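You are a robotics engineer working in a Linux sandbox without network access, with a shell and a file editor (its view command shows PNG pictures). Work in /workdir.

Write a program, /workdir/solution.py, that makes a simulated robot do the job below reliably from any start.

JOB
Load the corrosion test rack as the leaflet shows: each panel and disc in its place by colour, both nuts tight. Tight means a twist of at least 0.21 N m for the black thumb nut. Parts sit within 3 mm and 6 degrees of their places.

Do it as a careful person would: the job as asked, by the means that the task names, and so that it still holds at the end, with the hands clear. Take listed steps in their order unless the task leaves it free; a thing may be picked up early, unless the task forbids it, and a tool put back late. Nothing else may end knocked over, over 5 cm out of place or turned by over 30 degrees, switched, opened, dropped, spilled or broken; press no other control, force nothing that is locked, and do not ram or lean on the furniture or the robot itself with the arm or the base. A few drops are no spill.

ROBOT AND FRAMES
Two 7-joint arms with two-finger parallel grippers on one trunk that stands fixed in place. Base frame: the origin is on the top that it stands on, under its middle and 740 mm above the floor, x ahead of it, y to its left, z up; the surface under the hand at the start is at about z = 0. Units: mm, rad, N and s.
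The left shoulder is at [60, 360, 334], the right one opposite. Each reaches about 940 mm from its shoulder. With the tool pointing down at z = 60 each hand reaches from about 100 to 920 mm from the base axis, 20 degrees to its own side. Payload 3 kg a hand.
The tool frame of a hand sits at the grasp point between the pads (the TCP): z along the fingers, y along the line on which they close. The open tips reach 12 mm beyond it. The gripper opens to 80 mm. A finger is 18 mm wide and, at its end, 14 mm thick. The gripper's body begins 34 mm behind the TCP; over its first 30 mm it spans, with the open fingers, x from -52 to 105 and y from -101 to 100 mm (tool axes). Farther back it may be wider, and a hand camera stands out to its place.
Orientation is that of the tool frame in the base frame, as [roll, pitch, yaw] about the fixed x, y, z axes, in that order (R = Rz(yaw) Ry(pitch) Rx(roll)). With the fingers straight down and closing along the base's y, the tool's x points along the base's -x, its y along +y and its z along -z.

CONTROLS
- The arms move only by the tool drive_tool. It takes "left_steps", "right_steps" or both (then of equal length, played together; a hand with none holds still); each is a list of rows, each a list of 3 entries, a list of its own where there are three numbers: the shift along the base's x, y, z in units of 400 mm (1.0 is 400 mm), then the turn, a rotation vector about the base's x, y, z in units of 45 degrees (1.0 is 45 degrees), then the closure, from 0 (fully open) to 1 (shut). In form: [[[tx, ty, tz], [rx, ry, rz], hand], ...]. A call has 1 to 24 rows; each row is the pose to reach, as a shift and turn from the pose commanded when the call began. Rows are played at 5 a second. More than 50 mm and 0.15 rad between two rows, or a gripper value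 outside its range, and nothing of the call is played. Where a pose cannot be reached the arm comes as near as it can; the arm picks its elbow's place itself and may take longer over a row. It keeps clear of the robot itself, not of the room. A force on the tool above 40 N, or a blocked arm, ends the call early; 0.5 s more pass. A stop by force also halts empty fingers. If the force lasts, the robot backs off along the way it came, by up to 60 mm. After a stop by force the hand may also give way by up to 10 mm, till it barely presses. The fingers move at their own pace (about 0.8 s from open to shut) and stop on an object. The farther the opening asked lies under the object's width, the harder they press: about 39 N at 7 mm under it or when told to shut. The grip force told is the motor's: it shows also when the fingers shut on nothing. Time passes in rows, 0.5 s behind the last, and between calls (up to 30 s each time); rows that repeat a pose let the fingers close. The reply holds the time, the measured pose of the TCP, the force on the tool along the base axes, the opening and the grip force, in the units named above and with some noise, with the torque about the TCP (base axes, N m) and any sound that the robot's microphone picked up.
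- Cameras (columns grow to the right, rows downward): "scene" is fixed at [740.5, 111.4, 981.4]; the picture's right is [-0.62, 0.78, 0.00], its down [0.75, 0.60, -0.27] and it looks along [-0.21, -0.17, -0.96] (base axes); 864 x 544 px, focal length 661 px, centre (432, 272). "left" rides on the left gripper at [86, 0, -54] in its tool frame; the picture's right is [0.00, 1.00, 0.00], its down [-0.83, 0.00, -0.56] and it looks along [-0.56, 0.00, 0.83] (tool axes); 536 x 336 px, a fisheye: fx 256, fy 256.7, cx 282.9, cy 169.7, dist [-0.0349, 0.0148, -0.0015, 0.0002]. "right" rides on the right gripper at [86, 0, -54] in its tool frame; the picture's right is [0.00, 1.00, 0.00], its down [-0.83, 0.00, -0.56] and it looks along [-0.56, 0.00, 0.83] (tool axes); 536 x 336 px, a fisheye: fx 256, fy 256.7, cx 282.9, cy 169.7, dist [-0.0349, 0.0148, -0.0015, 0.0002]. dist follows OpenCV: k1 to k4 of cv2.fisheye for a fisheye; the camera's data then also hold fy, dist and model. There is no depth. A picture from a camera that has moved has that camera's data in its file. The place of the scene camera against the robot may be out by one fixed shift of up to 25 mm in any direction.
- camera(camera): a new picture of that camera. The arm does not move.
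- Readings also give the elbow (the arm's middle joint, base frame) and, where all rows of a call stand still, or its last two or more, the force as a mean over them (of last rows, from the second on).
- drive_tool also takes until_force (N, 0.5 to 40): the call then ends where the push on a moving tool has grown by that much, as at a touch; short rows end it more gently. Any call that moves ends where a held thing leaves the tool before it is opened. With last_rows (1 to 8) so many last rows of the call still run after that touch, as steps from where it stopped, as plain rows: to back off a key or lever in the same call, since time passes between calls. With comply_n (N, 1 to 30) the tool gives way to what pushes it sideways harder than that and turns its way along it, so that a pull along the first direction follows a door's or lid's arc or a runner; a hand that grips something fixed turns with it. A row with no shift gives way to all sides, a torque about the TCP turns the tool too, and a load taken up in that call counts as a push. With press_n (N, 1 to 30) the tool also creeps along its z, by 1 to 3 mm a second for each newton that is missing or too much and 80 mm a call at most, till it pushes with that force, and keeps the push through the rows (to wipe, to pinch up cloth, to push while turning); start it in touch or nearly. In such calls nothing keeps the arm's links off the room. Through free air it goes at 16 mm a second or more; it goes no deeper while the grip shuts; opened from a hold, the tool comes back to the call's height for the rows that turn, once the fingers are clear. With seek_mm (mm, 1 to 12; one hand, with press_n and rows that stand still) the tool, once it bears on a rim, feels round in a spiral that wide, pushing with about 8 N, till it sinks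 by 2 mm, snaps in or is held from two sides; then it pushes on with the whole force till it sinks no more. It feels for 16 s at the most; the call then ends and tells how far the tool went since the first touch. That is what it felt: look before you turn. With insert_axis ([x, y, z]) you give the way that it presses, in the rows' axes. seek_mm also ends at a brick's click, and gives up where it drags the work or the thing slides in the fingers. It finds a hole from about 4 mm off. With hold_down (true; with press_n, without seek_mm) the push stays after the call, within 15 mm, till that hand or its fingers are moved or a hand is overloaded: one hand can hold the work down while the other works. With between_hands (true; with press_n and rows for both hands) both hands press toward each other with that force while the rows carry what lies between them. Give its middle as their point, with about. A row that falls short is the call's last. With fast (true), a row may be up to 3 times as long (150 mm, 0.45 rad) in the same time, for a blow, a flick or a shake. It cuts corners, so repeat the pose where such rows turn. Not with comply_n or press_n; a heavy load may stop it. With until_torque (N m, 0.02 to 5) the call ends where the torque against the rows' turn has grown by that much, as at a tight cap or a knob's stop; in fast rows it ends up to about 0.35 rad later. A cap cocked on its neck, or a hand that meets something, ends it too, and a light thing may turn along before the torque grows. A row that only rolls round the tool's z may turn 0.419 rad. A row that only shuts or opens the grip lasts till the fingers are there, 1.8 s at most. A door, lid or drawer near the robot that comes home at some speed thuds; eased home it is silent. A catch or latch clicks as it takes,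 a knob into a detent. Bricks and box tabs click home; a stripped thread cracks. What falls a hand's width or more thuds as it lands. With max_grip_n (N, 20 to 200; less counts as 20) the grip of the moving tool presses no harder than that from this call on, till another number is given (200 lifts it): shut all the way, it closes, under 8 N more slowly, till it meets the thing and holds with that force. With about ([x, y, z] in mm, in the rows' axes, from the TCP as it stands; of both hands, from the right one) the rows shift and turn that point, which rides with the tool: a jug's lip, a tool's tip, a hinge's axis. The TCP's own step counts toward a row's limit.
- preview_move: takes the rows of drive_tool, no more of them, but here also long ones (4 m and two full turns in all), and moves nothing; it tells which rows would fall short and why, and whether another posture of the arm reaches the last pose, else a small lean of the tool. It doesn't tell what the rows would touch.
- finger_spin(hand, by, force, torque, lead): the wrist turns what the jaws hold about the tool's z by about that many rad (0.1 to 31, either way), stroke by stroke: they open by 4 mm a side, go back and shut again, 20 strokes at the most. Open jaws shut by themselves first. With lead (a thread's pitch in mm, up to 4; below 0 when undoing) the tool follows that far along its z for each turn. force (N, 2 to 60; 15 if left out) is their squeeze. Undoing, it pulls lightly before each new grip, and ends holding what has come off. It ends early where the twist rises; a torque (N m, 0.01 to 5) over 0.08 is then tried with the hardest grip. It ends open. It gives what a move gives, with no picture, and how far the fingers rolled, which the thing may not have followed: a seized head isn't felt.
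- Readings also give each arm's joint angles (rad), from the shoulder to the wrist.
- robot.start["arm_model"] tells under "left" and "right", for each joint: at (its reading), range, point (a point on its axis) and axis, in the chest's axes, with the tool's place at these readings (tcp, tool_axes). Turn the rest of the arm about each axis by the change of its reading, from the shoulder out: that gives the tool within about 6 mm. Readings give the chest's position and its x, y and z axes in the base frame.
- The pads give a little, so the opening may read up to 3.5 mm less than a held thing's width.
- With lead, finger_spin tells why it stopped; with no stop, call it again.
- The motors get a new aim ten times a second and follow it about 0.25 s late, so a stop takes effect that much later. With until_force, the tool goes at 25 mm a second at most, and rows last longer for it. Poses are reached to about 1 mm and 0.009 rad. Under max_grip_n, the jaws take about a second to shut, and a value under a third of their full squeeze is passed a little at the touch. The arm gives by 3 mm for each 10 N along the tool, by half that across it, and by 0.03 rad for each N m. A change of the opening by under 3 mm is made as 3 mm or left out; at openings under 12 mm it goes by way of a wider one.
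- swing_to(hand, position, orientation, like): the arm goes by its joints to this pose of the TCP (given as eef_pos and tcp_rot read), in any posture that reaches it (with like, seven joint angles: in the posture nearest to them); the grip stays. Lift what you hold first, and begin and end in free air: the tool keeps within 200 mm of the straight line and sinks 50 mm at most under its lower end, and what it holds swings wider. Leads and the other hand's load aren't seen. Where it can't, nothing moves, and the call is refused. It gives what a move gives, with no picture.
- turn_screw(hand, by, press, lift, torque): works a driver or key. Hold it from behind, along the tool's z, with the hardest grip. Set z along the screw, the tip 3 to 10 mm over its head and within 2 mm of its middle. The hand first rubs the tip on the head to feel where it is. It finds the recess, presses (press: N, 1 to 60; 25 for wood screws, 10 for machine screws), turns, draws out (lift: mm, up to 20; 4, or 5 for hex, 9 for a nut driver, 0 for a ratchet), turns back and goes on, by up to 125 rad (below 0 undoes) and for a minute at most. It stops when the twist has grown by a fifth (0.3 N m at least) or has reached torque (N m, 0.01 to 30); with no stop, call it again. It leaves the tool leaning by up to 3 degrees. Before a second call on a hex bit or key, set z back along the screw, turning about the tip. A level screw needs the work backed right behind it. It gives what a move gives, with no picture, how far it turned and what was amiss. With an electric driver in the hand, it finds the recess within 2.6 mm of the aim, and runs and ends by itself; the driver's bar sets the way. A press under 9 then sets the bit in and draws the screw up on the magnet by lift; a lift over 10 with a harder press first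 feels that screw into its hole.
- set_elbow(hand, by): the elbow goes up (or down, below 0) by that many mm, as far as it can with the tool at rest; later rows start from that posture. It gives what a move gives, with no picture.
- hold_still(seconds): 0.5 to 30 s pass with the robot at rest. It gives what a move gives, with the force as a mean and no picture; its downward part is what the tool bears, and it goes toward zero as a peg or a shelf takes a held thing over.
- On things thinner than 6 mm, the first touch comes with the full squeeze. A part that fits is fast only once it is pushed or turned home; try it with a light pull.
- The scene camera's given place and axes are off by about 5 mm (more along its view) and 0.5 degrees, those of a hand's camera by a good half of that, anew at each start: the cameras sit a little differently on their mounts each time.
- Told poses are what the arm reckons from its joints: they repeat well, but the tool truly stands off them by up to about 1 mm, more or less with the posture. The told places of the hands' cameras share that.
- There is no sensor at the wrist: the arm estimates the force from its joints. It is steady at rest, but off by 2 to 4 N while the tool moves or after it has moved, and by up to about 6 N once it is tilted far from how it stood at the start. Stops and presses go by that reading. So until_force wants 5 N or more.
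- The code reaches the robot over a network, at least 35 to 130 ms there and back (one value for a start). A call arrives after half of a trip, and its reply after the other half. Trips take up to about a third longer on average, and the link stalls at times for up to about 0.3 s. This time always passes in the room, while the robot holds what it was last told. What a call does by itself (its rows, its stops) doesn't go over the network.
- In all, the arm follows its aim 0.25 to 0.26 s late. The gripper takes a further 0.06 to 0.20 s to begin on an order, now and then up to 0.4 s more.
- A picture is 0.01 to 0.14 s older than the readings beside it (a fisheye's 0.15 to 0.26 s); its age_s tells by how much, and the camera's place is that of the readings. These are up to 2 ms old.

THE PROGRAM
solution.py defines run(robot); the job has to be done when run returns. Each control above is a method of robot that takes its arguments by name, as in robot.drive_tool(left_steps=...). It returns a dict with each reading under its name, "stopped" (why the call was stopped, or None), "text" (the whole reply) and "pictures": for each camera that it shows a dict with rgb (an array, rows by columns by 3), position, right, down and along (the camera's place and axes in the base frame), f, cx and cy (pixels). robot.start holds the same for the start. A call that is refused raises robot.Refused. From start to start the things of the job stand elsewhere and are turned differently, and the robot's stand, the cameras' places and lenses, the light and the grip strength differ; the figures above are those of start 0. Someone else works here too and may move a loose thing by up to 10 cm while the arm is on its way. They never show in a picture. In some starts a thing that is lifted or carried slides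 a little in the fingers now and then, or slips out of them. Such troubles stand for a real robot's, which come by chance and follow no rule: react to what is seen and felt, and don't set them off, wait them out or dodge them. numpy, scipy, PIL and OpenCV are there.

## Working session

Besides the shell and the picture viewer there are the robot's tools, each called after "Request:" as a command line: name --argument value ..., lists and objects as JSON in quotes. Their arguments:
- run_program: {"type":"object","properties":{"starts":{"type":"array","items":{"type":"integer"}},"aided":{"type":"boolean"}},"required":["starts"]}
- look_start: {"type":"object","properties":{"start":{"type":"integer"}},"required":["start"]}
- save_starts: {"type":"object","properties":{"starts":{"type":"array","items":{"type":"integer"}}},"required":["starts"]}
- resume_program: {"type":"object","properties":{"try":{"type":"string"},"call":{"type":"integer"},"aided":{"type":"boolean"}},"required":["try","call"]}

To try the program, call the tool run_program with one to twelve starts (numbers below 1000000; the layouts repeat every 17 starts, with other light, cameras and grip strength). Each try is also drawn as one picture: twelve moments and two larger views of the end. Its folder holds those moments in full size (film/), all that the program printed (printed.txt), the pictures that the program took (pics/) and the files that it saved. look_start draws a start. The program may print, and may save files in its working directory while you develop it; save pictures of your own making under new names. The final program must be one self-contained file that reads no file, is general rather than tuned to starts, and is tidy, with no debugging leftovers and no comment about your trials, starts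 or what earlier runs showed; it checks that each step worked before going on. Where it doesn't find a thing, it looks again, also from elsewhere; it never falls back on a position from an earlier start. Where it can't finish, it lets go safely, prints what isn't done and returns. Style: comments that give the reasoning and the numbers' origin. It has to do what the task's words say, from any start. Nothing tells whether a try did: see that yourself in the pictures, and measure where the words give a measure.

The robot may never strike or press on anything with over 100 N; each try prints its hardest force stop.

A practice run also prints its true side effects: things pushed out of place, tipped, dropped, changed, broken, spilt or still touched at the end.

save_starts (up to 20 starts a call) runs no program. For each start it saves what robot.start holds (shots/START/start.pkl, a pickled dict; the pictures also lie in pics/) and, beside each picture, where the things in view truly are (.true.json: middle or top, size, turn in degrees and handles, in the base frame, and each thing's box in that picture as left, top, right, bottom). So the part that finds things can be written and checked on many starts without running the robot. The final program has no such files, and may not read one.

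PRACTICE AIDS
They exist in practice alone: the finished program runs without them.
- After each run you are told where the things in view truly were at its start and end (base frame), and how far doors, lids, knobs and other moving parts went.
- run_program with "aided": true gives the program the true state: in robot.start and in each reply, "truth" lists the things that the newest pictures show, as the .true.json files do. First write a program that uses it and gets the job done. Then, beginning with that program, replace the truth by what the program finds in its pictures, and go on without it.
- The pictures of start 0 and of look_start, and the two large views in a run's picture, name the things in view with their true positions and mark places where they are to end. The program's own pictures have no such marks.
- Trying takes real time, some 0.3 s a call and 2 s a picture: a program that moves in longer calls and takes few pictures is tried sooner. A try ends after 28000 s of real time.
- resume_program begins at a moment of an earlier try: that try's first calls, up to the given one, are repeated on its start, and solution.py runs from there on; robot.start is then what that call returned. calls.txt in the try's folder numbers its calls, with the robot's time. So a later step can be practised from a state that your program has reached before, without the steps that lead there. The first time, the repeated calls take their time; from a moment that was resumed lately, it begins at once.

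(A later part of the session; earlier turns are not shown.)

```bash
cd /workdir; cat src/g_plan.py dev/*.py show.py
```

```text
# ---------------------------------------------------------------- choosing grasps
# Each function here lists tool poses, the best first. What costs time to check is left to Space.

@dataclass(eq=False)
class Grasp:
    part: Part              # turned so that its frame's top is the end that is gripped
    pose: np.ndarray        # the tool's
    width: float
    opening: float = 0.0    # of the jaws on the way in

    @property
    def held(self):
        return self.part.at(inv(self.pose) @ self.part.pose)


def lean_of(pose):
    return angle(pose[:3, 2], -Z)


def strain(arm, pose):
    """How awkward a pose is for an arm: a lean of 20 degrees counts like a roll of 90 from the middle."""
    return lean_of(pose) / 20 + (arm.posture(pose)[6] / 90) ** 2


def by_cost(options):
    return [option for option, _ in sorted(options, key=score)]


def grasps(arm, part):
    """The ways to pinch a part from above; the hand meets the table beyond a lean of about 50 degrees."""
    kind, options = part.kind, []
    flips = [np.eye(4), turn(X, 180)] if kind.reversible else [np.eye(4)]
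    askews = np.arange(-90, 91, 7.5) if kind.reversible else np.arange(-180, 180, 7.5)
    hands = [turn(Y, askew) @ DOWN @ shift(z=-kind.depth) for askew in askews]
    for (n, (grip, width)), flip, spin in itertools.product(enumerate(kind.grips), flips, part.spins()):
        turned = part.at(part.pose @ flip @ spin)
        for askew, hand in zip(askews, hands):
            pose = turned.pose @ grip @ hand
            slope = abs(pose[2, 1])
            if pose[2, 2] < -np.cos(np.radians(53)) and slope < 0.2 + np.sin(np.radians(part.tilt % 90)) * (part.tilt < 60):
                options.append((Grasp(turned, pose, width), strain(arm, pose) + abs(askew) / 12 + 15 * slope + 4 * n))
    return by_cost(options)


def placings(arm, held, pose, towards):
    """The tool poses that bring a held part to pose, best those in which the camera looks towards a point."""
    options = []
    for spin in held.spins():
        at = pose @ spin @ inv(held.pose)
        if lean_of(at) < 66:
            options.append((at, strain(arm, at) + angle(-at[:3, 0] * [1, 1, 0], (towards - at[:3, 3]) * [1, 1, 0]) / 90))
    return by_cost(options)


def settings(arm, held, spot, steepest):
    """The tool poses that set a held part down over spot, each with the part as it then comes to rest.

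    Only rests count that are tilted by less than steepest, the more upright the better.
    """
    kind, options = held.kind, []
    for lean in np.arange(-60, 61, 5):
        part = held.at(tool((0, 0, 0), 0, lean) @ held.pose)
        low = part.rim()[:, 2].min()
        for rest in rests(kind, held.colour):
            off = abs(part.tilt - rest.tilt)
            if rest.held_up or rest.tilt >= steepest or off > max(4, kind.righting * (rest.tilt != 70)):
                continue
            for yaw in range(0, 360, 15):
                over = shift(*spot) @ turn(Z, yaw)
                pose = over @ shift(*-part.place[:2], -low) @ tool((0, 0, 0), 0, lean)
                lying = rest.at(over @ turn(Z, heading(part.axis)) @ rest.pose)
                options.append(((pose, lying), strain(arm, pose) + off / 8 + rest.tilt / 10))
    return by_cost(options)


class Space:
    """What a hand has to keep clear of: the large things as they are, the small ones as points on their skins."""

    def __init__(self, bench, but=None):
        self.large = [bench.table, bench.mat, *bench.walls]
        self.points = np.vstack([thing.skin(4) for thing in [bench.rack, *bench.holders, *bench.parts()]
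                                 if thing is not but])
        self.body = HAND.skin(40)

    def fingers_clear(self, pose, opening, margin):
        """The fingers may come as near as 0.7 mm to a top, since that is felt and does no harm."""
        fingers = make_fingers(opening).at(pose)
        return distance(self.large, fingers.skin(10)).min() > 0.7 and fingers.distance(self.points, 8).min() > margin

    def body_clear(self, pose, margin):
        return (distance(self.large, apply(pose, self.body)).min() > margin
                and HAND.at(pose).distance(self.points, margin + 1).min() > margin)

    def admit(self, grasp, margin):
        """The grasp with the widest opening that fits, up to 3 mm shallower if need be; or None."""
        if self.body_clear(grasp.pose, 3 + 2 * margin):
            for back, play in itertools.product((0, 1.5, 3), (14, 8)):
                pose = grasp.pose @ shift(z=-back)
                if self.fingers_clear(pose, grasp.width + play, margin):
                    return Grasp(grasp.part, pose, grasp.width, grasp.width + play)
        return None

    def lowest(self, pose, axis, seat, opening):
        """How far up the axis from pose the hand has to stop on its way to a seat; None if that is too early."""
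        for height in np.arange(0, seat.way - seat.least + 0.1, 2.0):
            at = shift(*(height * axis)) @ pose
            if self.body_clear(at, 4) and self.fingers_clear(at, opening, 0.5):
                return height
        return None


def free_spots(bench, near, but=None):
    """Places on the mat with the most room round them, the nearer the better."""
    P = apply(bench.mat.pose, list(itertools.product(range(-100, 121, 20), range(-320, 321, 20), [MAT_TOP])))
    things = [thing for thing in [bench.rack, *bench.holders, *bench.parts(), *bench.walls] if thing is not but]
    room = distance(things, P + 12 * Z, within=90)
    spots = []
    for spot in P[np.argsort(np.linalg.norm(P - near, axis=1) / 10 - room + 1e3 * (room < 35))]:
        if all(np.linalg.norm(spot - other) > 60 for other in spots):
            spots.append(spot)
    return spots[:4]


import traceback
def _wrap(owner, name, after):
    f = getattr(owner, name) if not isinstance(owner, dict) else owner[name]
    def g(*a, **k):
        t = time.process_time()
        try: r = f(*a, **k)
        except (Mishap, Hopeless) as e:
            log(f'>> {name} raised {e}'); raise
        try: after(r, time.process_time() - t, *a, **k)
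        except Exception: log(traceback.format_exc())
        return r
    if isinstance(owner, dict): owner[name] = g
    else: setattr(owner, name, g)
def _p(p): return None if p is None else f'{p.name} {fmt(p.pose)}' + (' H' if getattr(p, 'held_up', 0) else '')
_G = globals(); _last = {}
def _keep(key):
    def f(r, *a, **k): _last.setdefault(key, []).append(r); del _last[key][:-4]
    return f
_wrap(_G, 'likeness', _keep('like')); _wrap(_G, 'agreement', _keep('agree'))
_L = lambda k, n: ' '.join(f'{x:.2f}' for x in _last.get(k, [])[-n:])
_wrap(_G, 'find_parts', lambda r, t, kind, colour, *a, **k: log(f'>> find {colour} {kind.name} {t:.0f}s', '; '.join(f'{l:.2f} {p.place.round().astype(int).tolist()} t{p.tilt:.0f}' + 'H' * p.held_up for p, l in r)))
_wrap(_G, 'find_flat', lambda r, t, *a, **k: log(f'>> flat {t:.0f}s', _p(r[0]), round(r[1], 2)))
_wrap(_G, 'calibrate', lambda r, t, *a, **k: log('>> mount', ftw(twist_to(np.eye(4), r[0])), _p(r[1])))
_wrap(Job, 'inspect', lambda r, t, job, part: log('>> inspect', _p(part), '->', _p(r), _L('like', 2)))
_wrap(Job, 'pick', lambda r, t, job, part, seat: log(f'>> PICKED {t:.0f}s', _p(part), r[0].side, 'stage', r[1], 'like', _L('like', 1), 'held', fmt(r[0].held.pose)))
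_wrap(Job, 'sight', lambda r, t, job, arm: log('>> sight', fmt(arm.held.pose), 'agree', _L('agree', 3), _p(r)))
_wrap(Job, 'standing', lambda r, t, job, part, views, way: log('>> SEATED', part.name, len(views), ftw(twist_to(part.pose, r[0].pose)), _L('like', 2)))
_wrap(Job, 'wrench', lambda r, t, job, arm: log('>> twist', round(r, 2)))
_wrap(_G, 'gaping', lambda r, t, *a: log('>> gaping', round(r, 2), _L('agree', 2)))
_wrap(Job, 'set_down', lambda r, t, job, arm, s: log('>> SET DOWN', _p(job.bench.loose[0])))
_look = Job.look
def _look2(job, arm):
    v = _look(job, arm); b = job.bench
    pickle.dump(dict(mount=arm.mount, tool=arm.pose, gap=arm.gap, mat=b.mat.pose, rack=b.rack.pose, held=None if arm.held is None else (arm.held.kind.name, arm.held.colour, arm.held.pose),
                     loose=[(p.kind.name, p.colour, p.pose, p.held_up) for p in b.loose], fitted=[(p.kind.name, p.colour, p.pose) for p in b.fitted]), open(f's{job.robot.n:03d}.pkl', 'wb'))
    return v
Job.look = _look2
_print = print
def print(*a):
    log('>> PRINT', *a); _print(*a)
_run = run
def run(robot):
    try: _run(Spy(robot))
    except Exception:
        log(traceback.format_exc()); _print(traceback.format_exc()[-700:])


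import pickle, time, os
_LOG = open('log.txt', 'w', buffering=1) if os.path.basename(os.getcwd()) != 'workdir' else None
def log(*a):
    _LOG.write(" ".join(map(str, a)) + "\n") if _LOG else None
class Spy:
    def __init__(s, robot):
        s._r = robot; s.start = robot.start; s.Refused = robot.Refused; s.n = 0; s.truth = robot.start.get('truth'); s.t = 0
    def __getattr__(s, name):
        f = getattr(s._r, name)
        def call(**kw):
            s.n += 1
            try: r = f(**kw)
            except s.Refused as e:
                log(f'#{s.n} {name} REFUSED', e); raise
            if r.get('truth'): s.truth = r['truth']
            s.t = r.get('t', s.t)
            if name == 'camera':
                p = dict(r['pictures'][kw['camera']]); p['truth'] = r.get('truth'); p['gap'] = getattr(s, 'gaps', {}).get(kw['camera']); p['side'] = kw['camera']
                p['jpg'] = cv2.imencode('.png', p.pop('rgb'))[1]
                pickle.dump(p, open(f'p{s.n:03d}.pkl', 'wb')); log(f'#{s.n} camera {kw["camera"]}')
                return r
            if 'left_finger_gap' in r: s.gaps = {k: r[k + '_finger_gap'] for k in ('left', 'right')}
            h = kw.get('hand') or ('left' if 'left_steps' in kw else 'right')
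            o = ' '.join(f'{k}={np.round(v, 2).tolist() if not isinstance(v, (str, bool)) else v}' for k, v in kw.items() if not k.endswith('_steps') and k != 'hand')
            if h + '_eef_pos' in r:
                extra = {k: v for k, v in r.items() if (not k.startswith(('left', 'right', 'chest')) and k not in ('t', 'text', 'pictures', 'truth', 'stopped'))}
                why = (r["stopped"] or "").split("; the commanded")[0].replace('the force on the tool changed by as much as was asked', 'TOUCH').replace(f' ({h} hand)', '')
                log(f'#{s.n} t{r["t"]:.0f} {name[:5]} {h[0]} n{len(kw.get(h + "_steps", []))} {o} p{r[h + "_eef_pos"]} F{r[h + "_contact_force"]} T{r[h + "_torque"][2]} gap{r[h + "_finger_gap"]}/{r[h + "_gripper_force"]:.0f} {why} {extra or ""}')
            elif 'fall short' in r['text']: log(f'#{s.n} {name} {r["text"][:160]}')
            return r
        return call
def fmt(T):
    return f'[{T[0,3]:.1f} {T[1,3]:.1f} {T[2,3]:.1f}] z[{T[0,2]:.2f} {T[1,2]:.2f} {T[2,2]:.2f}] h{heading(T[:3,0]):.1f}'
def ftw(t): return f'{t[:3].round(2)} {np.degrees(t[3:]).round(2)}'
# show.py RUN N... [-o] : montage of hand pictures (call numbers; negative = from the end); -o overlays the believed state
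from tools import *
import sys,glob
g=src(); globals().update(g)
KINDS={k.name:k for k in (PANEL,DISC,SPACER,NUT,TUBE,FUNNEL,CUP)}
def state(run,n):
    p=pic(f'runs/{run}/p{n:03d}.pkl'); s=pk(f'runs/{run}/s{n:03d}.pkl'); v=View(p,s['mount']); v.tool=s['tool']
    b=Bench(make_mat().at(s['mat']),[np.array((60,360,334)),np.array((60,-360,334))]); b.rack=b.rack.at(s['rack'])
    v.blockers=[HAND.at(s['tool']),make_fingers(s['gap']).at(s['tool']),*b.walls]
    b.loose=[Part(KINDS[k],c,T,h) for k,c,T,h in s['loose']]; b.fitted=[Part(KINDS[k],c,T) for k,c,T in s['fitted']]; b.holders=[q.holder() for q in b.loose if q.held_up]
    v.held=s['held'] and Part(KINDS[s['held'][0]],s['held'][1],s['tool']@s['held'][2]); v.bench=b; v.n=n
    return v
def numbers(run): return sorted(int(f.split('/p')[-1][:-4]) for f in glob.glob(f'runs/{run}/p*.pkl'))
if __name__=='__main__':
    run=sys.argv[1]; a=[x for x in sys.argv[2:] if x[0]!='-' or x[1].isdigit()]; N=numbers(run); ims=[]
    sc=1.5 if '-b' in sys.argv else 1
    for x in map(int,a):
        v=state(run,N[x] if x<0 else min(N,key=lambda n:abs(n-x)))
        im=overlay(v,[v.bench.rack,*v.bench.parts()]+([v.held] if v.held else []),sc=2) if '-o' in sys.argv else np.ascontiguousarray(v.rgb[::-1,::-1])
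        im=cv2.resize(im,(int(536*sc),int(336*sc)),interpolation=cv2.INTER_AREA); cv2.putText(im,str(v.n),(5,18),0,0.6,(255,255,0),2); ims.append(im)
    montage(ims,'m.png',2 if sc>1 or len(ims)==4 else min(3,len(ims)),1)
```

```bash
cd /workdir; sed -n 1,260p src/h_job.py
```

```text
# ---------------------------------------------------------------- the job

# Out to the side and above the leaflet, where a hand is in the way of neither the other one nor its view.
PARKS = {"right": tool((380, -520, 330)), "left": tool((400, 480, 330))}
# The force reading is off by up to 4 N in motion, and the loose rack slides from about 30 N on.
TOUCH, PUSH = 9, 8
# The jaws read about this much under a held part's width, and open this much beyond it to let go.
PAD_GIVE, RELEASE = 0.7, 8
# The twist asked for, and the one aimed at, since a single measurement scatters by 0.06 N m.
NUT_TIGHT, NUT_SPUN = 0.21, 0.3


class Mishap(Exception):
    """A step went wrong in a way that a new attempt may mend."""


class Hopeless(Exception):
    """The job can't be finished."""


class Job:
    def __init__(self, robot):
        self.robot = robot
        self.arms = [Arm(robot, side) for side in PARKS]
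        mat = find_mat([View(picture) for picture in robot.start["pictures"].values()])
        self.bench = Bench(mat, [arm.shoulder for arm in self.arms])
        self.todo = list(leaflet_steps())
        self.parked = set()

    # ---- getting about

    def route(self, arm, goal):
        """Poses that take a hand to goal over all that stands on the table, or None."""
        for other in self.arms:
            if other is not arm:
                self.park(other)
        bulk = BULK if arm.held is None else np.vstack([BULK, arm.held.rim()])
        for height in (self.bench.top() + 15, 290):
            path = arm.course(arm.aim, goal, height, bulk)
            if all(distance(self.bench.walls, apply(pose, bulk)).min() > 8 for pose in path[1:-1]):
                return path if arm.reaches(path) else None
        return None

    def follow(self, arm, *poses, **options):
        self.parked.discard(arm)
        stopped = arm.move(*poses, **options)
        self.check_grip(arm)
        if stopped:
            raise Mishap(f"the {arm.side} hand was stopped on its way")

    def park(self, arm):
        if arm not in self.parked:
            arm.move(*arm.course(arm.aim, PARKS[arm.side], 290, BULK))
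            self.parked.add(arm)

    def arms_for(self, place):
        """The arms, first the one that has the place nearer to the middle of its reach."""
        return sorted(self.arms, key=lambda arm: abs(np.linalg.norm((place - arm.shoulder)[:2]) - 420))

    # ---- looking

    def look(self, arm):
        view = arm.look()
        view.blockers += self.bench.walls
        return view

    def view_of(self, arm, target, span, yaw, lean):
        """A picture of target from span mm away, with the tool about at that yaw and lean; None out of reach."""
        space = Space(self.bench)
        changes = sorted(itertools.product(range(-180, 180, 15), (0, -10, -20, 12, 24)),
                         key=lambda change: abs(change[0]) / 30 + abs(change[1]) / 10)
        for more_yaw, more_lean in changes:
            pose = tool((0, 0, 0), yaw + more_yaw, lean + more_lean)
            camera = pose @ arm.camera
            pose = shift(*(target - camera[:3, 3] - span * camera[:3, 2])) @ pose
            too_low = max(0, self.bench.top() + 15 - apply(pose, BULK)[:, 2].min())
            pose = shift(*(camera[:3, 2] * too_low / camera[2, 2])) @ pose
            path = arm.room(pose) > 0.15 and space.body_clear(pose, 25) and self.route(arm, pose)
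            if path:
                self.follow(arm, *path)
                return self.look(arm)
        return None

    def views_round(self, target, span, yaws=None, lean=0):
        """Pictures of target from two sides, by the better arm that can take them."""
        for arm in self.arms_for(target):
            around = yaws or [arm.bearing(target) + arm.mid_roll + roll for roll in (-55, 55)]
            views = [view for view in (self.view_of(arm, target, span, yaw, lean) for yaw in around) if view]
            if len(views) > 1:
                return views
        return []

    def sweep(self, arm, yaw, lean):
        """Pictures of the arm's half of the table, from its end to the middle."""
        side = np.sign(arm.shoulder[1])
        views = [self.view_of(arm, apply(self.bench.mat.pose, (20, side * v, 0)), 380,
                              heading(self.bench.mat.pose[:3, 0]) + yaw, lean) for v in (430, 250, 70)]
        return [view for view in views if view]

    def survey(self):
        """Look over the table, calibrate both hand cameras on the rack, and list the parts."""
        bench, views = self.bench, []
        for arm in self.arms:
            # The panels on the left would be edge-on from straight above, so that half is seen aslant.
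            seen = self.sweep(arm, *((0, 24) if arm.side == "right" else (180, 12)))
            if not views:
                self.locate_rack(seen[-1:], 130)
            side = np.sign(arm.shoulder[1])
            middle = arm.bearing(bench.rack.place) + arm.mid_roll
            close = [self.view_of(arm, bench.rack.place + 40 * Z, 200, middle + side * roll, lean)
                     for roll, lean in ((70, 20), (-20, -10), (-110, 10))]
            close = [view for view in close if view]
            arm.mount, rack = calibrate(bench.rack, close)
            if agreement(rack, close) < RACK_SURE:
                raise Hopeless("the rack isn't where it seemed to be")
            bench.rack = rack.at(levelled(rack.pose))
            for view in seen:
                view.pose = view.told @ arm.mount
            views += seen + close
        bench.mat = find_flat(bench.mat, views, 36, 3)[0]
        self.take_stock(views)
        for yaw in (90, -90):
            if self.missing():
                views += [view for arm in self.arms for view in self.sweep(arm, yaw, 10)]
                self.take_stock(views)

    def locate_rack(self, views, reach):
        """Find the rack anew, in more pictures if these don't show it."""
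        bench = self.bench
        rack, seen = find_flat(bench.rack, views, reach, 9, bench.loose)
        if seen < RACK_SURE:
            views = self.views_round(bench.rack.place, 330)
            rack, seen = find_flat(bench.rack, views, 150, 45, bench.loose)
        if seen < RACK_SURE:
            raise Hopeless("the rack isn't found")
        bench.rack = rack

    def missing(self):
        """How many parts of each kind and colour are still needed but not listed."""
        needed = Counter((seat.part.kind, seat.part.colour) for seat in self.todo)
        return needed - Counter((part.kind, part.colour) for part in self.bench.loose)

    def take_stock(self, views, middle=None, radius=np.inf):
        """List the missing parts that the views show. Coloured ones first, which no other can be taken for."""
        bench, missing = self.bench, self.missing()
        for kind, colour in sorted(missing, key=lambda key: (key[1] in ("white", "collector"), -key[0].half)):
            if kind is SPACER and middle is None:
                bench.holders += [cup for cup, like in find_parts(CUP, "collector", 1, views, bench) if like > SURE]
            count = missing[kind, colour]
            for part, like in find_parts(kind, colour, count + (middle is not None), views, bench, middle, radius):
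                if not count:
                    break
                # A panel in its stand has few edges that show from above, and nothing else looks like it.
                plain = part.tilt < 5 and like > (LIKELY if kind is PANEL and colour != "white" else SURE)
                part = part if plain and middle is None else self.inspect(part)
                if part:
                    count -= 1
                    bench.loose.append(part)
                    if part.held_up:
                        bench.holders.append(part.holder())

    def inspect(self, part):
        """The part as close pictures from two sides show it, whatever it leans on; None if they don't."""
        if part.kind is TUBE and 45 < part.tilt < 135:
            # A low look at each end tells which of them is open.
            views = self.views_round(part.place, 170, [heading(part.axis) + yaw for yaw in (15, 165)], lean=-18)
        else:
            views = self.views_round(part.place, 170)
        others = self.bench.things()
        part = slide(part, views, grid(8, 1.5), others, slack=1)[0]
        rested, like = settle(part, views, others)
        leaning, better = settle(rested, views, others, loose=True)
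        part, like = (leaning, better) if better > like + 0.05 else (rested, like)
        if part.kind is TUBE and gaping(part, views) < 0:
            part = part.at(part.pose @ turn(Y, 180))
        return part if like > SEEN else None

    def search(self, place, radius):
        """Look for the missing parts round a place."""
        place = np.r_[place[:2], MAT_TOP]
        self.take_stock(self.views_round(place, 200 + radius), place, radius)

    # ---- picking up

    def choose(self, seat):
        """A loose part for the seat: one that stands upright if there is any."""
        for yaw in (None, 0, 120, -120):
            if yaw is not None:
                self.take_stock([view for arm in self.arms for view in self.sweep(arm, yaw, 15)])
            parts = [part for part in self.bench.loose if (part.kind, part.colour) == (seat.part.kind, seat.part.colour)]
            if parts:
                return min(parts, key=lambda part: part.tilt > 20)
        raise Hopeless(f"no {seat.part.name} is to be found")

    def plans(self, part, seat):
        """(arm, grasp, steepest): first the grasps in which the part can go straight to its seat.

        Then those from which it can be set down more upright, and at last those that just get
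        it out of a tight place; steepest is the tilt which it is then to stay under.
        """
        bench, space = self.bench, Space(self.bench, part)
        arms = self.arms_for(part.place)
        options = {arm: grasps(arm, part) for arm in arms}
        spots = free_spots(bench, part.place, part)
        for steepest, margin, arm in itertools.product((None, part.tilt - 10, part.tilt + 25), (4, 1.5), arms):
            dead_ends = set()
            for grasp in options[arm]:
                held = grasp.held
                way_on = tuple(np.round(held.axis, 1)), grasp.width
                if way_on in dead_ends or steepest is None and angle(held.axis, -Z) > part.kind.askew:
                    continue
                grasp = space.admit(grasp, margin)
                if not grasp or min(arm.room(grasp.pose), arm.room(raised(grasp.pose, 130))) < 0.1:
                    continue
                onward = (self.seatings(arm, grasp.held, grasp.width, seat, space) if steepest is None
                          else self.set_downs(arm, grasp.held, grasp.width, spots, steepest, space))
                if next(onward, None):
                    yield arm, grasp, steepest
                else:
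                    dead_ends.add(way_on)

    def seatings(self, arm, held, width, seat, space):
        """The tool poses with the held part in its seat, each with how far above it the hand has to stop."""
        goal = self.bench.rack.pose @ seat.part.pose
        for pose in placings(arm, held, goal, self.bench.rack.place):
            height = space.lowest(pose, goal[:3, 2], seat, width + RELEASE)
            if height is not None and min(arm.room(pose), arm.room(raised(pose, seat.way + 30))) > 0.1:
                yield pose, height

    def set_downs(self, arm, held, width, spots, steepest, space):
        for spot in spots:
            for pose, rest in settings(arm, held, spot, steepest):
                if (space.body_clear(pose, 6) and space.fingers_clear(raised(pose, 0.5), width + RELEASE, 3)
                        and rest.distance(space.points).min() > 8 and min(arm.room(pose), arm.room(raised(pose, 130))) > 0.1):
                    yield pose, rest

    def pick(self, part, seat):
        """Take a part; returns the arm, and the tilt under which the part has to be set down first, if at all."""
        bench = self.bench
        for arm, grasp, steepest in itertools.islice(self.plans(part, seat), 60):
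            path = self.route(arm, raised(grasp.pose, 45))
            if path and arm.reaches(path + [grasp.pose]):
                break
        else:
            raise Hopeless(f"the {part.name} lies where no hand can take it")
        arm.opening = grasp.opening
        self.follow(arm, *path)

        # The last look: it tells the place to half a millimetre, and whether the part is still there.
        view, others = self.look(arm), bench.things(part)
        seen, like = settle(slide(grasp.part, [view], grid(7, 1), others)[0], [view], others)
        bench.loose.remove(part)
        if like < SEEN:
            self.search(part.place, 130)
            raise Mishap(f"the {part.name} was no longer where it had been")
        pose = seen.pose @ inv(grasp.held.pose)
        stopped = arm.move(raised(pose, 22), pace=25) or arm.move(pose, pace=6, until_force=TOUCH)
        if stopped and np.linalg.norm(arm.pose[:3, 3] - pose[:3, 3]) > 2.5:
```

```bash
cd /workdir; sed -n 260,500p src/h_job.py
```

```text
        if stopped and np.linalg.norm(arm.pose[:3, 3] - pose[:3, 3]) > 2.5:
            arm.move(raised(arm.aim, 45))
            self.search(part.place, 60)
            raise Mishap(f"the fingers met something above the {part.name}")
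        arm.jaws(0, max_grip_n=part.kind.squeeze)
        if abs(arm.gap + PAD_GIVE - grasp.width) > 2:
            arm.jaws(grasp.opening)
            arm.move(raised(arm.aim, 45))
            self.search(part.place, 130)
            raise Mishap(f"the jaws didn't shut on the {part.name}")
        # The jaws draw the part to their middle.
        held = inv(arm.pose) @ seen.pose
        arm.held, arm.width = seen.at(shift(y=-(grasp_centre(held, seen.kind))[1]) @ held), arm.gap
        self.follow(arm, raised(arm.aim, 30), pace=12)
        return arm, steepest

    def check_grip(self, arm):
        """If the part has slipped out, find it again."""
        if arm.held is not None and arm.gap < arm.width - 1.8:
            name, arm.held = arm.held.name, None
            arm.jaws(30)
            self.search(arm.pose[:3, 3], 220)
            raise Mishap(f"the {name} slipped out of the fingers")

    def set_down(self, arm, steepest):
        """Put the held part on a free spot of the mat."""
        space = Space(self.bench)
        spots = free_spots(self.bench, arm.pose[:3, 3])
        for pose, rest in itertools.islice(self.set_downs(arm, arm.held, arm.width, spots, steepest, space), 40):
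            path = self.route(arm, raised(pose, 20))
            if path and arm.reaches(path + [pose]):
                break
        else:
            raise Hopeless(f"there is no place to put the {arm.held.name} down")
        self.follow(arm, *path)
        arm.move(raised(pose, -2), pace=4, until_force=6)
        self.check_grip(arm)
        self.let_go(arm, Z)
        self.bench.loose.insert(0, rest)

    def let_go(self, arm, axis, by=50):
        arm.held = None
        arm.jaws(arm.width + RELEASE)
        arm.drive([arm.aim] * 2)
        arm.move(shift(*(by * axis)) @ arm.aim, pace=15)

    # ---- fitting

    def sight(self, arm):
        """One picture for how the part lies in the fingers and where the rack is; returns the rack as seen."""
        bench, view = self.bench, self.look(arm)
        held = arm.held.at(arm.pose @ arm.held.pose)
        # Between flat pads it can slide along them and turn about the line on which they close.
        slips = [x * arm.pose[:3, 0] + z * arm.pose[:3, 2] for x in range(-6, 7) for z in range(-6, 10)]
        tries = [slide(held.at(arm.pose @ turn(Y, degrees) @ arm.held.pose), [view], np.array(slips))
                 for degrees in range(-24, 25, 4)]
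        tries = [fit(start, [view], prior(arm.pose, (2, 0.5, 2), (1, 4, 1))) for start in (held, max(tries, key=score)[0])]
        stayed, slid = (agreement(part, [view]) for part in tries)
        held = tries[int(slid > stayed + 0.05)]
        arm.held = held.at(inv(arm.pose) @ held.pose)

        others = [held, *bench.parts()]
        known = prior(np.eye(4), (5, 5, 0.7), (0.15, 0.15, 2))
        rack = fit(slide(bench.rack, [view], grid(4, 1), others)[0], [view], known, others)
        if agreement(rack, [view], others) < RACK_SEEN:
            return None
        bench.rack = rack.at(levelled(rack.pose))
        return rack

    def insert(self, arm, seat):
        """Bring the held part over its seat, lower it in, and leave the hand there."""
        bench = self.bench
        for attempt in range(4):
            space = Space(bench)
            axis = (bench.rack.pose @ seat.part.pose)[:3, 2]
            for pose, height in self.seatings(arm, arm.held, arm.width, seat, space):
                over = shift(*((seat.way + 10) * axis)) @ pose
                near = np.linalg.norm(twist_to(arm.aim, over) * [1, 1, 1, 60, 60, 60]) < 25
                path = [over] if near else self.route(arm, over)
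                if path and arm.reaches(path + [shift(*(height * axis)) @ pose]):
                    break
            else:
                raise Mishap(f"the hand can't bring the {seat.name}")
            self.follow(arm, *path)
            rack = self.sight(arm)
            if rack is None:
                self.locate_rack([], 0)
                continue
            goal = rack.pose @ seat.part.pose
            axis = goal[:3, 2]
            pose = min((goal @ turn(Z, degrees) @ inv(arm.held.pose) for degrees in range(0, 360, 180 if seat.part.kind is PANEL else 1)),
                       key=lambda option: np.linalg.norm(twist_to(arm.aim, option)[3:]))
            height = space.lowest(pose, axis, seat, arm.width + RELEASE)
            if height is None:
                continue

            def sunk():
                return seat.way - (arm.pose[:3, 3] - pose[:3, 3]) @ axis

            def along(mm):
                return shift(*(mm * axis)) @ pose

            self.follow(arm, along(seat.way + 3), pace=10)
            end = along(height or -1.5)
            arm.move(end, pace=5, until_force=TOUCH)
            self.check_grip(arm)
            if sunk() < seat.least:
                arm.drive([arm.aim] * 3, press_n=PUSH, seek_mm=4 + attempt, insert_axis=(-axis).tolist())
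                self.check_grip(arm)
            if sunk() >= seat.least:
                return axis
            self.follow(arm, shift(*((sunk() + 10) * axis)) @ arm.aim, pace=10)
        raise Mishap(f"the {seat.name} won't go in")

    def tighten(self, arm):
        """Run the nut down its stud, and go on until its twist is measured to be over NUT_TIGHT."""
        arm.held = None
        arm.jaws(arm.width + RELEASE)
        arm.move(tool(arm.aim[:3, 3], heading(-arm.aim[:3, 0])))
        for _ in range(8):
            # It goes down by about 1.5 mm a turn, and a call lasts for some three turns.
            arm.note(self.robot.finger_spin(hand=arm.side, by=31, lead=1.5, force=15, torque=NUT_SPUN))
            arm.aim = arm.pose
            if arm.reply["stopped"]:
                twists = [self.wrench(arm) for _ in range(3)]
                while 0.1 < np.mean(twists[-3:]) and len(twists) < 10 and (len(twists) < 5 or np.mean(twists[-3:]) < NUT_SPUN):
                    twists.append(self.wrench(arm))
                if np.mean(twists[-3:]) > NUT_TIGHT:
                    return
        raise Hopeless("a nut doesn't get tight")

    def wrench(self, arm):
        """Twist the nut on by 10 degrees with the hardest grip; returns the torque that it then withstands.

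        The reading is off by up to 0.1 N m after each move, but stays so while only the jaws open.
        The pads slip on the ribs at about 0.45 N m, so this can't overdo it.
        """
        start = arm.aim
        arm.jaws(0)
        arm.drive([nudge(start, np.r_[0, 0, 0, 0, 0, -np.radians(degrees)]) for degrees in (2, 4, 6, 8, 10, 10)])
        loaded = arm.twist()
        arm.jaws(arm.width + RELEASE + 4)
        twist = loaded - arm.twist()
        arm.move(start)
        return twist

    def standing(self, part, views, way):
        """The part as the views show it, up to way mm up its axis from where it belongs, and its likeness."""
        others = self.bench.things()
        tries = [slide(part, views, grid(1, 1), others)[0],
                 slide(part, views, np.arange(0, way, 1.0)[:, None] * part.axis, others)[0]]
        tries = [fit(start, views, prior(np.eye(4), (1, 1, 1.5), (2, 2, 2)), others) for start in tries]
        home, high = (likeness(seen, views, others) for seen in tries)
        return (tries[1], high) if high > home + 0.1 else (tries[0], home)

    def check_seat(self, arm, seat):
        """See that the part has stayed where it was let go and has sunk all the way; else list it as loose again."""
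        part = seat.part.at(self.bench.rack.pose @ seat.part.pose)
        views = [self.look(arm)]
        for again in (False, True):
            views += self.views_round(part.place, 170) if again else []
            seen, like = self.standing(part, views, seat.way + 5)
            # It was felt to go in, so a poor likeness alone doesn't prove it gone.
            if like > (LIKELY if again else SEEN) and (seen.place - part.place) @ part.axis < 2.8:
                return
        if like > SEEN:
            self.bench.loose.insert(0, seen)
        else:
            self.search(part.place, 220)
        raise Mishap(f"the {seat.name} isn't home")

    # ---- the steps

    def make_room(self):
        """Move out of the way what the panels would shut in between the rack and the leaflet."""
        bench = self.bench
        for part in list(bench.loose):
            if not part.held_up and bench.rack.distance(part.place, 130) < 130:
                seat = next(seat for seat in self.todo if seat.part.kind is part.kind)
                bench.fitted = [seat.part for seat in self.todo if seat.part.kind is PANEL]
                shut_in = next(self.plans(part, seat), None) is None
                bench.fitted = []
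                if shut_in and next(self.plans(part, seat), None):
                    with self.mending():
                        self.set_down(self.pick(part, seat)[0], 181)

    @contextmanager
    def mending(self):
        """After a mishap, go on with empty hands."""
        try:
            yield
        except Mishap as mishap:
            print(f"Trying again: {mishap}.")
            self.empty_hands()

    def empty_hands(self):
        for arm in self.arms:
            if arm.held is not None:
                with self.mending():
                    self.set_down(arm, 181)

    def fill(self, seat):
        for _ in range(8):
            with self.mending():
                arm, steepest = self.pick(self.choose(seat), seat)
                if steepest is not None:
                    self.set_down(arm, steepest)
                    continue
                axis = self.insert(arm, seat)
                if seat.part.kind is NUT:
                    self.tighten(arm)
                self.let_go(arm, axis, 45)
                self.check_seat(arm, seat)
                return
        raise Hopeless(f"the {seat.name} failed time and again")

    def run(self):
        self.survey()
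        self.make_room()
        while self.todo:
            self.fill(self.todo[0])
            self.bench.fitted.append(self.todo.pop(0).part)


def grasp_centre(held, kind):
    return apply(held @ kind.grips[0][0], (0, 0, 0))


def run(robot):
    job = Job(robot)
    try:
        job.run()
    except (Hopeless, Mishap, robot.Refused) as trouble:
        print(f"Stopped: {trouble}. Not done: {', '.join(seat.name for seat in job.todo)}.")
    for arm in job.arms:
        job.park(arm)
```

```bash
cd /workdir; ls runs | tail -8; ls runs/015_start0 | grep -v pkl; grep -n '>>' runs/015_start0/log.txt | cut -c1-220 | head -150
```

```text
013_start61
014_start61
015_start0
015_start52
015_start64
015_start65
015_start66
015_start67
calls.txt
film
film.png
log.txt
pics
printed.txt
solution.py
8:>> flat 2s rack [464.0 8.6 0.0] z[0.00 0.00 1.00] h-0.3 0.54
15:>> mount [2.79 2.45 2.93] [ 0.42  0.07 -0.47] rack [465.1 10.2 -0.3] z[-0.00 0.00 1.00] h0.1
32:>> mount [ 1.15  0.88 -1.9 ] [0.15 0.33 0.21] rack [463.9 10.1 -0.4] z[-0.00 0.00 1.00] h-0.2
33:>> flat 2s mat [504.4 10.6 0.0] z[0.00 0.00 1.00] h-0.1 0.58
34:>> find red panel 7s 0.53 [383, 301, 48] t2H
35:>> find blue panel 5s 0.57 [385, 215, 48] t0H
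36:>> find green panel 4s 0.31 [457, 308, 48] t1H
37:>> find orange funnel 5s 0.73 [575, 210, 47] t0
38:>> find black nut 3s 0.80 [593, 151, 17] t0; 0.79 [652, -11, 17] t0
39:>> find steel disc 4s 0.76 [464, -312, 19] t0H; 0.71 [465, -245, 20] t0H
40:>> find copper disc 5s 0.72 [464, -180, 20] t0H; 0.72 [389, -312, 20] t0H
41:>> find brass disc 6s 0.75 [389, -180, 20] t0H; 0.73 [389, -246, 20] t0H
42:>> find collector tube 5s 0.68 [623, 280, 53] t0
43:>> find white panel 16s 0.48 [461, 214, 48] t1H
48:>> inspect white panel [460.5 214.0 48.5] z[-0.01 0.01 1.00] h-0.2 H -> white panel [459.5 215.0 48.1] z[-0.01 -0.00 1.00] h-0.5 H 0.57 0.56
49:>> find collector cup 3s 0.35 [377, -604, 15] t0
50:>> find white spacer 14s 0.67 [585, -241, 16] t0; 0.63 [579, -348, 16] t0; 0.63 [548, -296, 16] t0; 0.61 [400, -402, 8] t0; 0.59 [683, -247, 10] t90; 0.50 [651, -317, 16] t0
56:>> inspect white spacer [682.6 -247.0 9.8] z[1.00 0.04 0.00] h3.9 -> white spacer [684.4 -247.0 9.2] z[0.99 0.12 -0.00] h-170.1 0.63 0.64
61:>> inspect white spacer [650.7 -316.9 15.7] z[0.00 0.00 1.00] h-9.1 -> white spacer [651.4 -317.6 15.2] z[0.00 -0.00 1.00] h-3.3 0.67 0.68
69:>> PICKED 0s red panel [382.8 301.1 48.3] z[0.03 -0.01 1.00] h-1.3 H left stage None like 0.79 held [0.1 -0.2 33.4] z[-0.00 0.01 -1.00] h-89.9
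72:>> sight [1.1 -0.0 33.9] z[-0.03 -0.00 -1.00] h-89.8 agree 0.77 0.78 0.62 rack [464.4 10.0 -0.4] z[-0.00 -0.00 1.00] h-0.2
79:>> SEATED red panel 1 [-0.87 -0.95 -0.29] [ 0.42 -1.32 -0.67] 0.58 0.07
86:>> PICKED 1s white panel [459.5 215.0 48.1] z[-0.01 -0.00 1.00] h-0.5 H left stage None like 0.61 held [-0.0 -0.0 32.5] z[0.00 0.00 -1.00] h-89.8
89:>> sight [0.4 -0.0 32.9] z[-0.00 -0.00 -1.00] h-89.6 agree 0.78 0.78 0.63 rack [464.3 9.6 -0.7] z[-0.00 -0.00 1.00] h-0.2
96:>> SEATED white panel 1 [-1.19  0.49 -0.28] [-1.14 -0.09 -0.72] 0.63 0.61
103:>> PICKED 1s blue panel [384.6 215.2 48.1] z[0.01 0.00 1.00] h0.9 H left stage None like 0.79 held [0.2 -0.1 32.8] z[-0.00 0.00 -1.00] h-90.2
106:>> sight [0.9 0.3 32.0] z[-0.00 -0.01 -1.00] h-90.0 agree 0.74 0.73 0.60 rack [464.1 10.0 -0.8] z[-0.00 -0.00 1.00] h-0.3
114:>> SEATED blue panel 1 [-1.22 -1.12 -0.49] [ 0.88 -1.03  0.05] 0.70 0.43
121:>> PICKED 0s green panel [456.5 308.3 47.7] z[0.01 -0.01 1.00] h-3.2 H left stage None like 0.72 held [-0.3 -0.1 32.5] z[0.00 0.00 -1.00] h-89.7
124:>> sight [1.2 -0.0 32.2] z[0.00 0.00 -1.00] h-89.7 agree 0.71 0.69 0.60 rack [464.1 10.3 -0.0] z[-0.00 0.00 1.00] h-0.5
131:>> SEATED green panel 1 [-0.47 -1.44  0.35] [ 0.16 -0.47 -0.21] 0.38 0.41
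140:>> find steel disc 4s 0.75 [465, -312, 19] t0H
145:>> inspect steel disc [465.0 -311.7 18.8] z[0.00 -0.00 1.00] h0.2 H -> steel disc [465.2 -311.8 19.2] z[0.01 0.00 1.00] h0.5 H 0.74 0.74
146:>> pick raised the steel disc was no longer where it had been
147:>> PRINT Trying again: the steel disc was no longer where it had been.
154:>> PICKED 0s steel disc [464.9 -245.0 19.6] z[-0.00 -0.00 1.00] h0.1 H right stage None like 0.36 held [0.3 0.0 8.1] z[0.00 0.00 -1.00] h179.9
162:>> find steel disc 4s 0.74 [465, -247, 19] t0H
167:>> inspect steel disc [464.9 -246.6 18.9] z[0.00 -0.00 1.00] h0.4 H -> steel disc [465.0 -246.3 19.0] z[0.00 0.00 1.00] h0.4 H 0.76 0.76
168:>> PRINT Trying again: the steel disc slipped out of the fingers.
176:>> find steel disc 4s 0.75 [465, -312, 19] t0H; 0.29 [467, -265, 19] t0H
181:>> inspect steel disc [465.2 -312.1 18.7] z[0.00 0.00 1.00] h1.9 H -> steel disc [465.1 -312.0 19.3] z[0.00 0.01 1.00] h2.1 H 0.75 0.76
182:>> pick raised the steel disc was no longer where it had been
183:>> PRINT Trying again: the steel disc was no longer where it had been.
190:>> PICKED 0s steel disc [465.0 -246.3 19.0] z[0.00 0.00 1.00] h0.4 H right stage None like 0.37 held [0.1 0.0 7.2] z[-0.00 -0.00 -1.00] h179.9
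193:>> sight [0.2 0.2 7.0] z[0.01 -0.00 -1.00] h179.9 agree 0.61 0.62 0.48 rack [464.5 9.5 -0.4] z[0.00 0.00 1.00] h0.2
201:>> SEATED steel disc 1 [-0.6   0.36 -0.  ] [-0.72  0.54  0.03] 0.73 0.73
208:>> PICKED 0s copper disc [464.2 -180.0 19.7] z[0.00 0.00 1.00] h4.0 H right stage None like 0.77 held [0.4 0.0 7.8] z[-0.00 0.00 -1.00] h-179.8
211:>> sight [-0.8 0.1 8.8] z[0.02 0.00 -1.00] h-179.8 agree 0.67 0.68 0.60 rack [465.1 9.8 0.1] z[-0.00 0.00 1.00] h0.2
219:>> SEATED copper disc 1 [-0.1   0.42 -0.95] [-0.12  0.77  0.  ] 0.72 0.72
226:>> PICKED 0s white spacer [585.0 -241.3 15.8] z[0.00 -0.00 1.00] h-6.5 right stage None like 0.64 held [-0.3 0.0 7.4] z[-0.00 -0.01 -1.00] h179.8
229:>> sight [-1.7 0.2 8.2] z[-0.03 -0.00 -1.00] h179.8 agree 0.57 0.59 0.46 rack [465.4 9.0 0.1] z[-0.00 0.00 1.00] h0.1
237:>> SEATED white spacer 1 [-0.81  0.77  0.81] [ 0.67  0.03 -0.  ] 0.78 0.78
239:>> pick raised the right hand was stopped on its way
240:>> PRINT Trying again: the right hand was stopped on its way.
250:>> find white spacer 4s 0.73 [548, -297, 16] t0; 0.66 [579, -349, 16] t0
255:>> inspect white spacer [547.6 -297.1 15.6] z[0.00 0.00 1.00] h-4.8 -> white spacer [548.4 -296.7 15.4] z[0.00 -0.00 1.00] h-11.1 0.75 0.75
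256:>> pick raised the fingers met something above the white spacer
257:>> PRINT Trying again: the fingers met something above the white spacer.
264:>> PICKED 0s white spacer [547.9 -296.5 15.7] z[0.00 0.00 1.00] h-5.8 right stage None like 0.68 held [-0.2 0.0 6.8] z[0.00 -0.00 -1.00] h-179.9
271:>> find white spacer 2s 0.71 [579, -349, 16] t0; 0.66 [531, -199, 16] t0
276:>> inspect white spacer [578.7 -349.2 15.8] z[0.00 -0.00 1.00] h-4.6 -> white spacer [579.2 -348.8 15.5] z[0.00 -0.00 1.00] h0.8 0.67 0.68
277:>> PRINT Trying again: the white spacer slipped out of the fingers.
284:>> PICKED 0s white spacer [399.6 -402.1 7.9] z[0.00 -0.00 1.00] h0.6 right stage None like 0.66 held [-0.2 0.0 7.0] z[0.00 -0.00 -1.00] h-179.7
287:>> sight [-2.1 0.2 7.8] z[-0.02 0.00 -1.00] h-179.7 agree 0.56 0.58 0.58 rack [465.1 9.1 0.1] z[-0.00 0.00 1.00] h0.1
295:>> SEATED white spacer 1 [-0.13  0.44  0.87] [ 1.31  1.09 -0.  ] 0.74 0.74
302:>> PICKED 0s brass disc [389.0 -179.9 19.6] z[0.00 0.00 1.00] h2.5 H right stage None like 0.80 held [0.0 0.0 7.6] z[-0.00 0.00 -1.00] h180.0
305:>> sight [-1.0 0.0 8.2] z[0.01 -0.01 -1.00] h180.0 agree 0.66 0.65 0.48 rack [464.6 9.8 -0.3] z[0.00 0.00 1.00] h0.1
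312:>> SEATED brass disc 1 [-0.13  0.17 -0.06] [ 0.42  0.12 -0.01] 0.76 0.76
319:>> PICKED 0s steel disc [465.1 -312.0 19.3] z[0.00 0.01 1.00] h2.1 H right stage None like 0.61 held [0.3 0.0 7.7] z[0.00 -0.00 -1.00] h-179.9
322:>> sight [-0.1 0.2 7.6] z[0.02 -0.00 -1.00] h-179.9 agree 0.62 0.64 0.59 rack [465.4 9.6 0.3] z[-0.00 0.00 1.00] h0.1
330:>> SEATED steel disc 1 [-1.31  0.83 -0.13] [-0.04 -0.24 -0.01] 0.76 0.77
337:>> PICKED 0s white spacer [651.4 -317.6 15.2] z[0.00 -0.00 1.00] h-3.3 right stage None like 0.56 held [-0.1 0.0 6.8] z[-0.00 -0.00 -1.00] h-179.9
340:>> sight [-1.3 0.2 7.0] z[-0.02 -0.00 -1.00] h-179.9 agree 0.62 0.62 0.40 rack [464.1 9.4 -0.2] z[-0.00 0.00 1.00] h0.5
348:>> SEATED white spacer 1 [ 0.08 -0.24  0.41] [1.35 0.67 0.  ] 0.71 0.71
355:>> find white spacer 5s 0.69 [531, -199, 16] t0; 0.44 [654, -251, 16] t0
360:>> inspect white spacer [531.1 -198.6 15.6] z[0.00 -0.00 1.00] h-8.6 -> white spacer [531.5 -198.9 15.6] z[-0.00 -0.00 1.00] h-4.0 0.71 0.71
361:>> pick raised the white spacer was no longer where it had been
362:>> PRINT Trying again: the white spacer was no longer where it had been.
369:>> PICKED 0s white spacer [579.2 -348.8 15.5] z[0.00 -0.00 1.00] h0.8 right stage None like 0.65 held [-0.3 0.0 7.1] z[-0.00 -0.00 -1.00] h-179.9
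372:>> sight [-2.1 0.2 10.4] z[-0.03 -0.00 -1.00] h-179.9 agree 0.39 0.60 0.59 rack [465.2 9.9 0.3] z[-0.00 0.00 1.00] h0.1
380:>> SEATED white spacer 1 [-0.36  0.14  1.09] [ 1.66  0.83 -0.  ] 0.70 0.69
387:>> PICKED 0s copper disc [388.8 -311.6 19.8] z[0.00 0.00 1.00] h-4.5 H right stage None like 0.78 held [0.0 0.0 7.4] z[-0.00 -0.00 -1.00] h-179.7
390:>> sight [-0.7 0.0 8.2] z[0.01 -0.00 -1.00] h-179.7 agree 0.62 0.63 0.48 rack [464.7 9.5 -0.6] z[0.00 0.00 1.00] h0.1
398:>> SEATED copper disc 1 [0.28 0.85 0.26] [ 0.41 -0.34 -0.  ] 0.70 0.69
405:>> PICKED 0s brass disc [389.1 -246.1 19.7] z[0.00 0.00 1.00] h-3.4 H right stage None like 0.80 held [0.3 0.0 7.4] z[-0.00 0.00 -1.00] h-179.9
413:>> find brass disc 4s 0.68 [437, -243, 19] t0H
418:>> inspect brass disc [436.7 -242.9 18.8] z[-0.00 -0.00 1.00] h-0.3 H -> brass disc [437.7 -242.6 15.0] z[-0.22 0.00 0.98] h9.7 H 0.69 0.78
419:>> PRINT Trying again: the brass disc slipped out of the fingers.
426:>> PICKED 0s brass disc [437.7 -242.6 15.0] z[-0.22 0.00 0.98] h9.7 H right stage None like 0.80 held [-0.4 0.0 9.2] z[0.00 -0.00 -1.00] h-179.9
429:>> sight [-0.8 0.1 9.0] z[0.03 -0.01 -1.00] h-179.9 agree 0.65 0.66 0.59 rack [465.4 9.7 0.5] z[-0.00 0.00 1.00] h0.2
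437:>> SEATED brass disc 1 [-0.88  0.35 -0.05] [ 0.17  0.71 -0.  ] 0.77 0.76
444:>> PICKED 0s white spacer [531.5 -198.9 15.6] z[-0.00 -0.00 1.00] h-4.0 right stage None like 0.65 held [0.1 0.0 7.0] z[0.00 0.00 -1.00] h-180.0
447:>> sight [-1.3 0.1 7.4] z[-0.02 0.00 -1.00] h-180.0 agree 0.60 0.61 0.45 rack [465.0 9.6 -0.2] z[0.00 0.00 1.00] h-0.0
454:>> SEATED white spacer 1 [ 0.16 -0.31  0.87] [ 1.2   0.48 -0.  ] 0.72 0.72
461:>> PICKED 1s white spacer [684.4 -247.0 9.2] z[0.99 0.12 -0.00] h-170.1 right stage 79.93587610157772 like 0.52 held [-0.0 0.0 8.5] z[-0.79 0.00 -0.61] h179.9
463:>> set_down raised the right hand was stopped on its way
464:>> PRINT Trying again: the right hand was stopped on its way.
466:>> set_down raised the right hand was stopped on its way
467:>> PRINT Trying again: the right hand was stopped on its way.
469:>> set_down raised the right hand was stopped on its way
470:>> PRINT Trying again: the right hand was stopped on its way.
472:>> set_down raised the right hand was stopped on its way
473:>> PRINT Trying again: the right hand was stopped on its way.
475:>> set_down raised the right hand was stopped on its way
476:>> PRINT Trying again: the right hand was stopped on its way.
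478:>> set_down raised the right hand was stopped on its way
479:>> PRINT Trying again: the right hand was stopped on its way.
481:>> set_down raised the right hand was stopped on its way
482:>> PRINT Trying again: the right hand was stopped on its way.
484:>> set_down raised the right hand was stopped on its way
485:>> PRINT Trying again: the right hand was stopped on its way.
487:>> set_down raised the right hand was stopped on its way
488:>> PRINT Trying again: the right hand was stopped on its way.
490:>> set_down raised the right hand was stopped on its way
491:>> PRINT Trying again: the right hand was stopped on its way.
493:>> set_down raised the right hand was stopped on its way
494:>> PRINT Trying again: the right hand was stopped on its way.
496:>> set_down raised the right hand was stopped on its way
497:>> PRINT Trying again: the right hand was stopped on its way.
499:>> set_down raised the right hand was stopped on its way
500:>> PRINT Trying again: the right hand was stopped on its way.
502:>> set_down raised the right hand was stopped on its way
503:>> PRINT Trying again: the right hand was stopped on its way.
505:>> set_down raised the right hand was stopped on its way
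506:>> PRINT Trying again: the right hand was stopped on its way.
508:>> set_down raised the right hand was stopped on its way
509:>> PRINT Trying again: the right hand was stopped on its way.
515:>> SET DOWN white spacer [624.0 -189.7 16.0] z[0.00 0.00 1.00] h60.2
522:>> PICKED 0s white spacer [624.0 -189.7 16.0] z[0.00 0.00 1.00] h60.2 right stage None like 0.61 held [-0.3 0.0 6.8] z[-0.00 -0.00 -1.00] h179.8
525:>> sight [-2.6 0.2 7.6] z[-0.01 -0.00 -1.00] h179.8 agree 0.54 0.56 0.57 rack [465.6 9.6 0.4] z[-0.00 0.00 1.00] h0.1
533:>> SEATED white spacer 1 [-1.19  0.29  0.13] [ 1.12  1.52 -0.  ] 0.66 0.66
542:>> PICKED 1s black nut [592.9 151.0 16.5] z[0.00 0.00 1.00] h-1.6 left stage None like 0.63 held [-0.3 -0.0 7.2] z[0.26 0.00 -0.97] h179.9
545:>> sight [0.7 -0.0 7.1] z[0.26 0.00 -0.96] h179.9 agree 0.55 0.55 0.62 rack [465.0 9.7 0.3] z[-0.00 0.00 1.00] h-0.1
560:>> twist 0.2
567:>> twist 0.13
574:>> twist 0.19
581:>> twist 0.08
588:>> twist 0.29
595:>> twist 0.3
602:>> twist 0.06
609:>> twist 0.37
616:>> twist 0.21
623:>> twist 0.11
628:>> SEATED black nut 1 [-2.8  -0.36  0.27] [-0.76 -1.18 -0.  ] 0.68 0.30
636:>> PICKED 0s black nut [651.6 -10.8 17.3] z[0.00 0.00 1.00] h-0.6 right stage None like 0.73 held [-0.2 0.0 7.0] z[0.00 -0.00 -1.00] h179.9
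639:>> sight [0.5 0.2 6.1] z[-0.01 -0.00 -1.00] h179.9 agree 0.57 0.57 0.59 rack [464.1 10.4 0.1] z[-0.00 0.00 1.00] h-0.5
654:>> twist 0.26
661:>> twist 0.26
668:>> twist 0.24
675:>> twist 0.16
```

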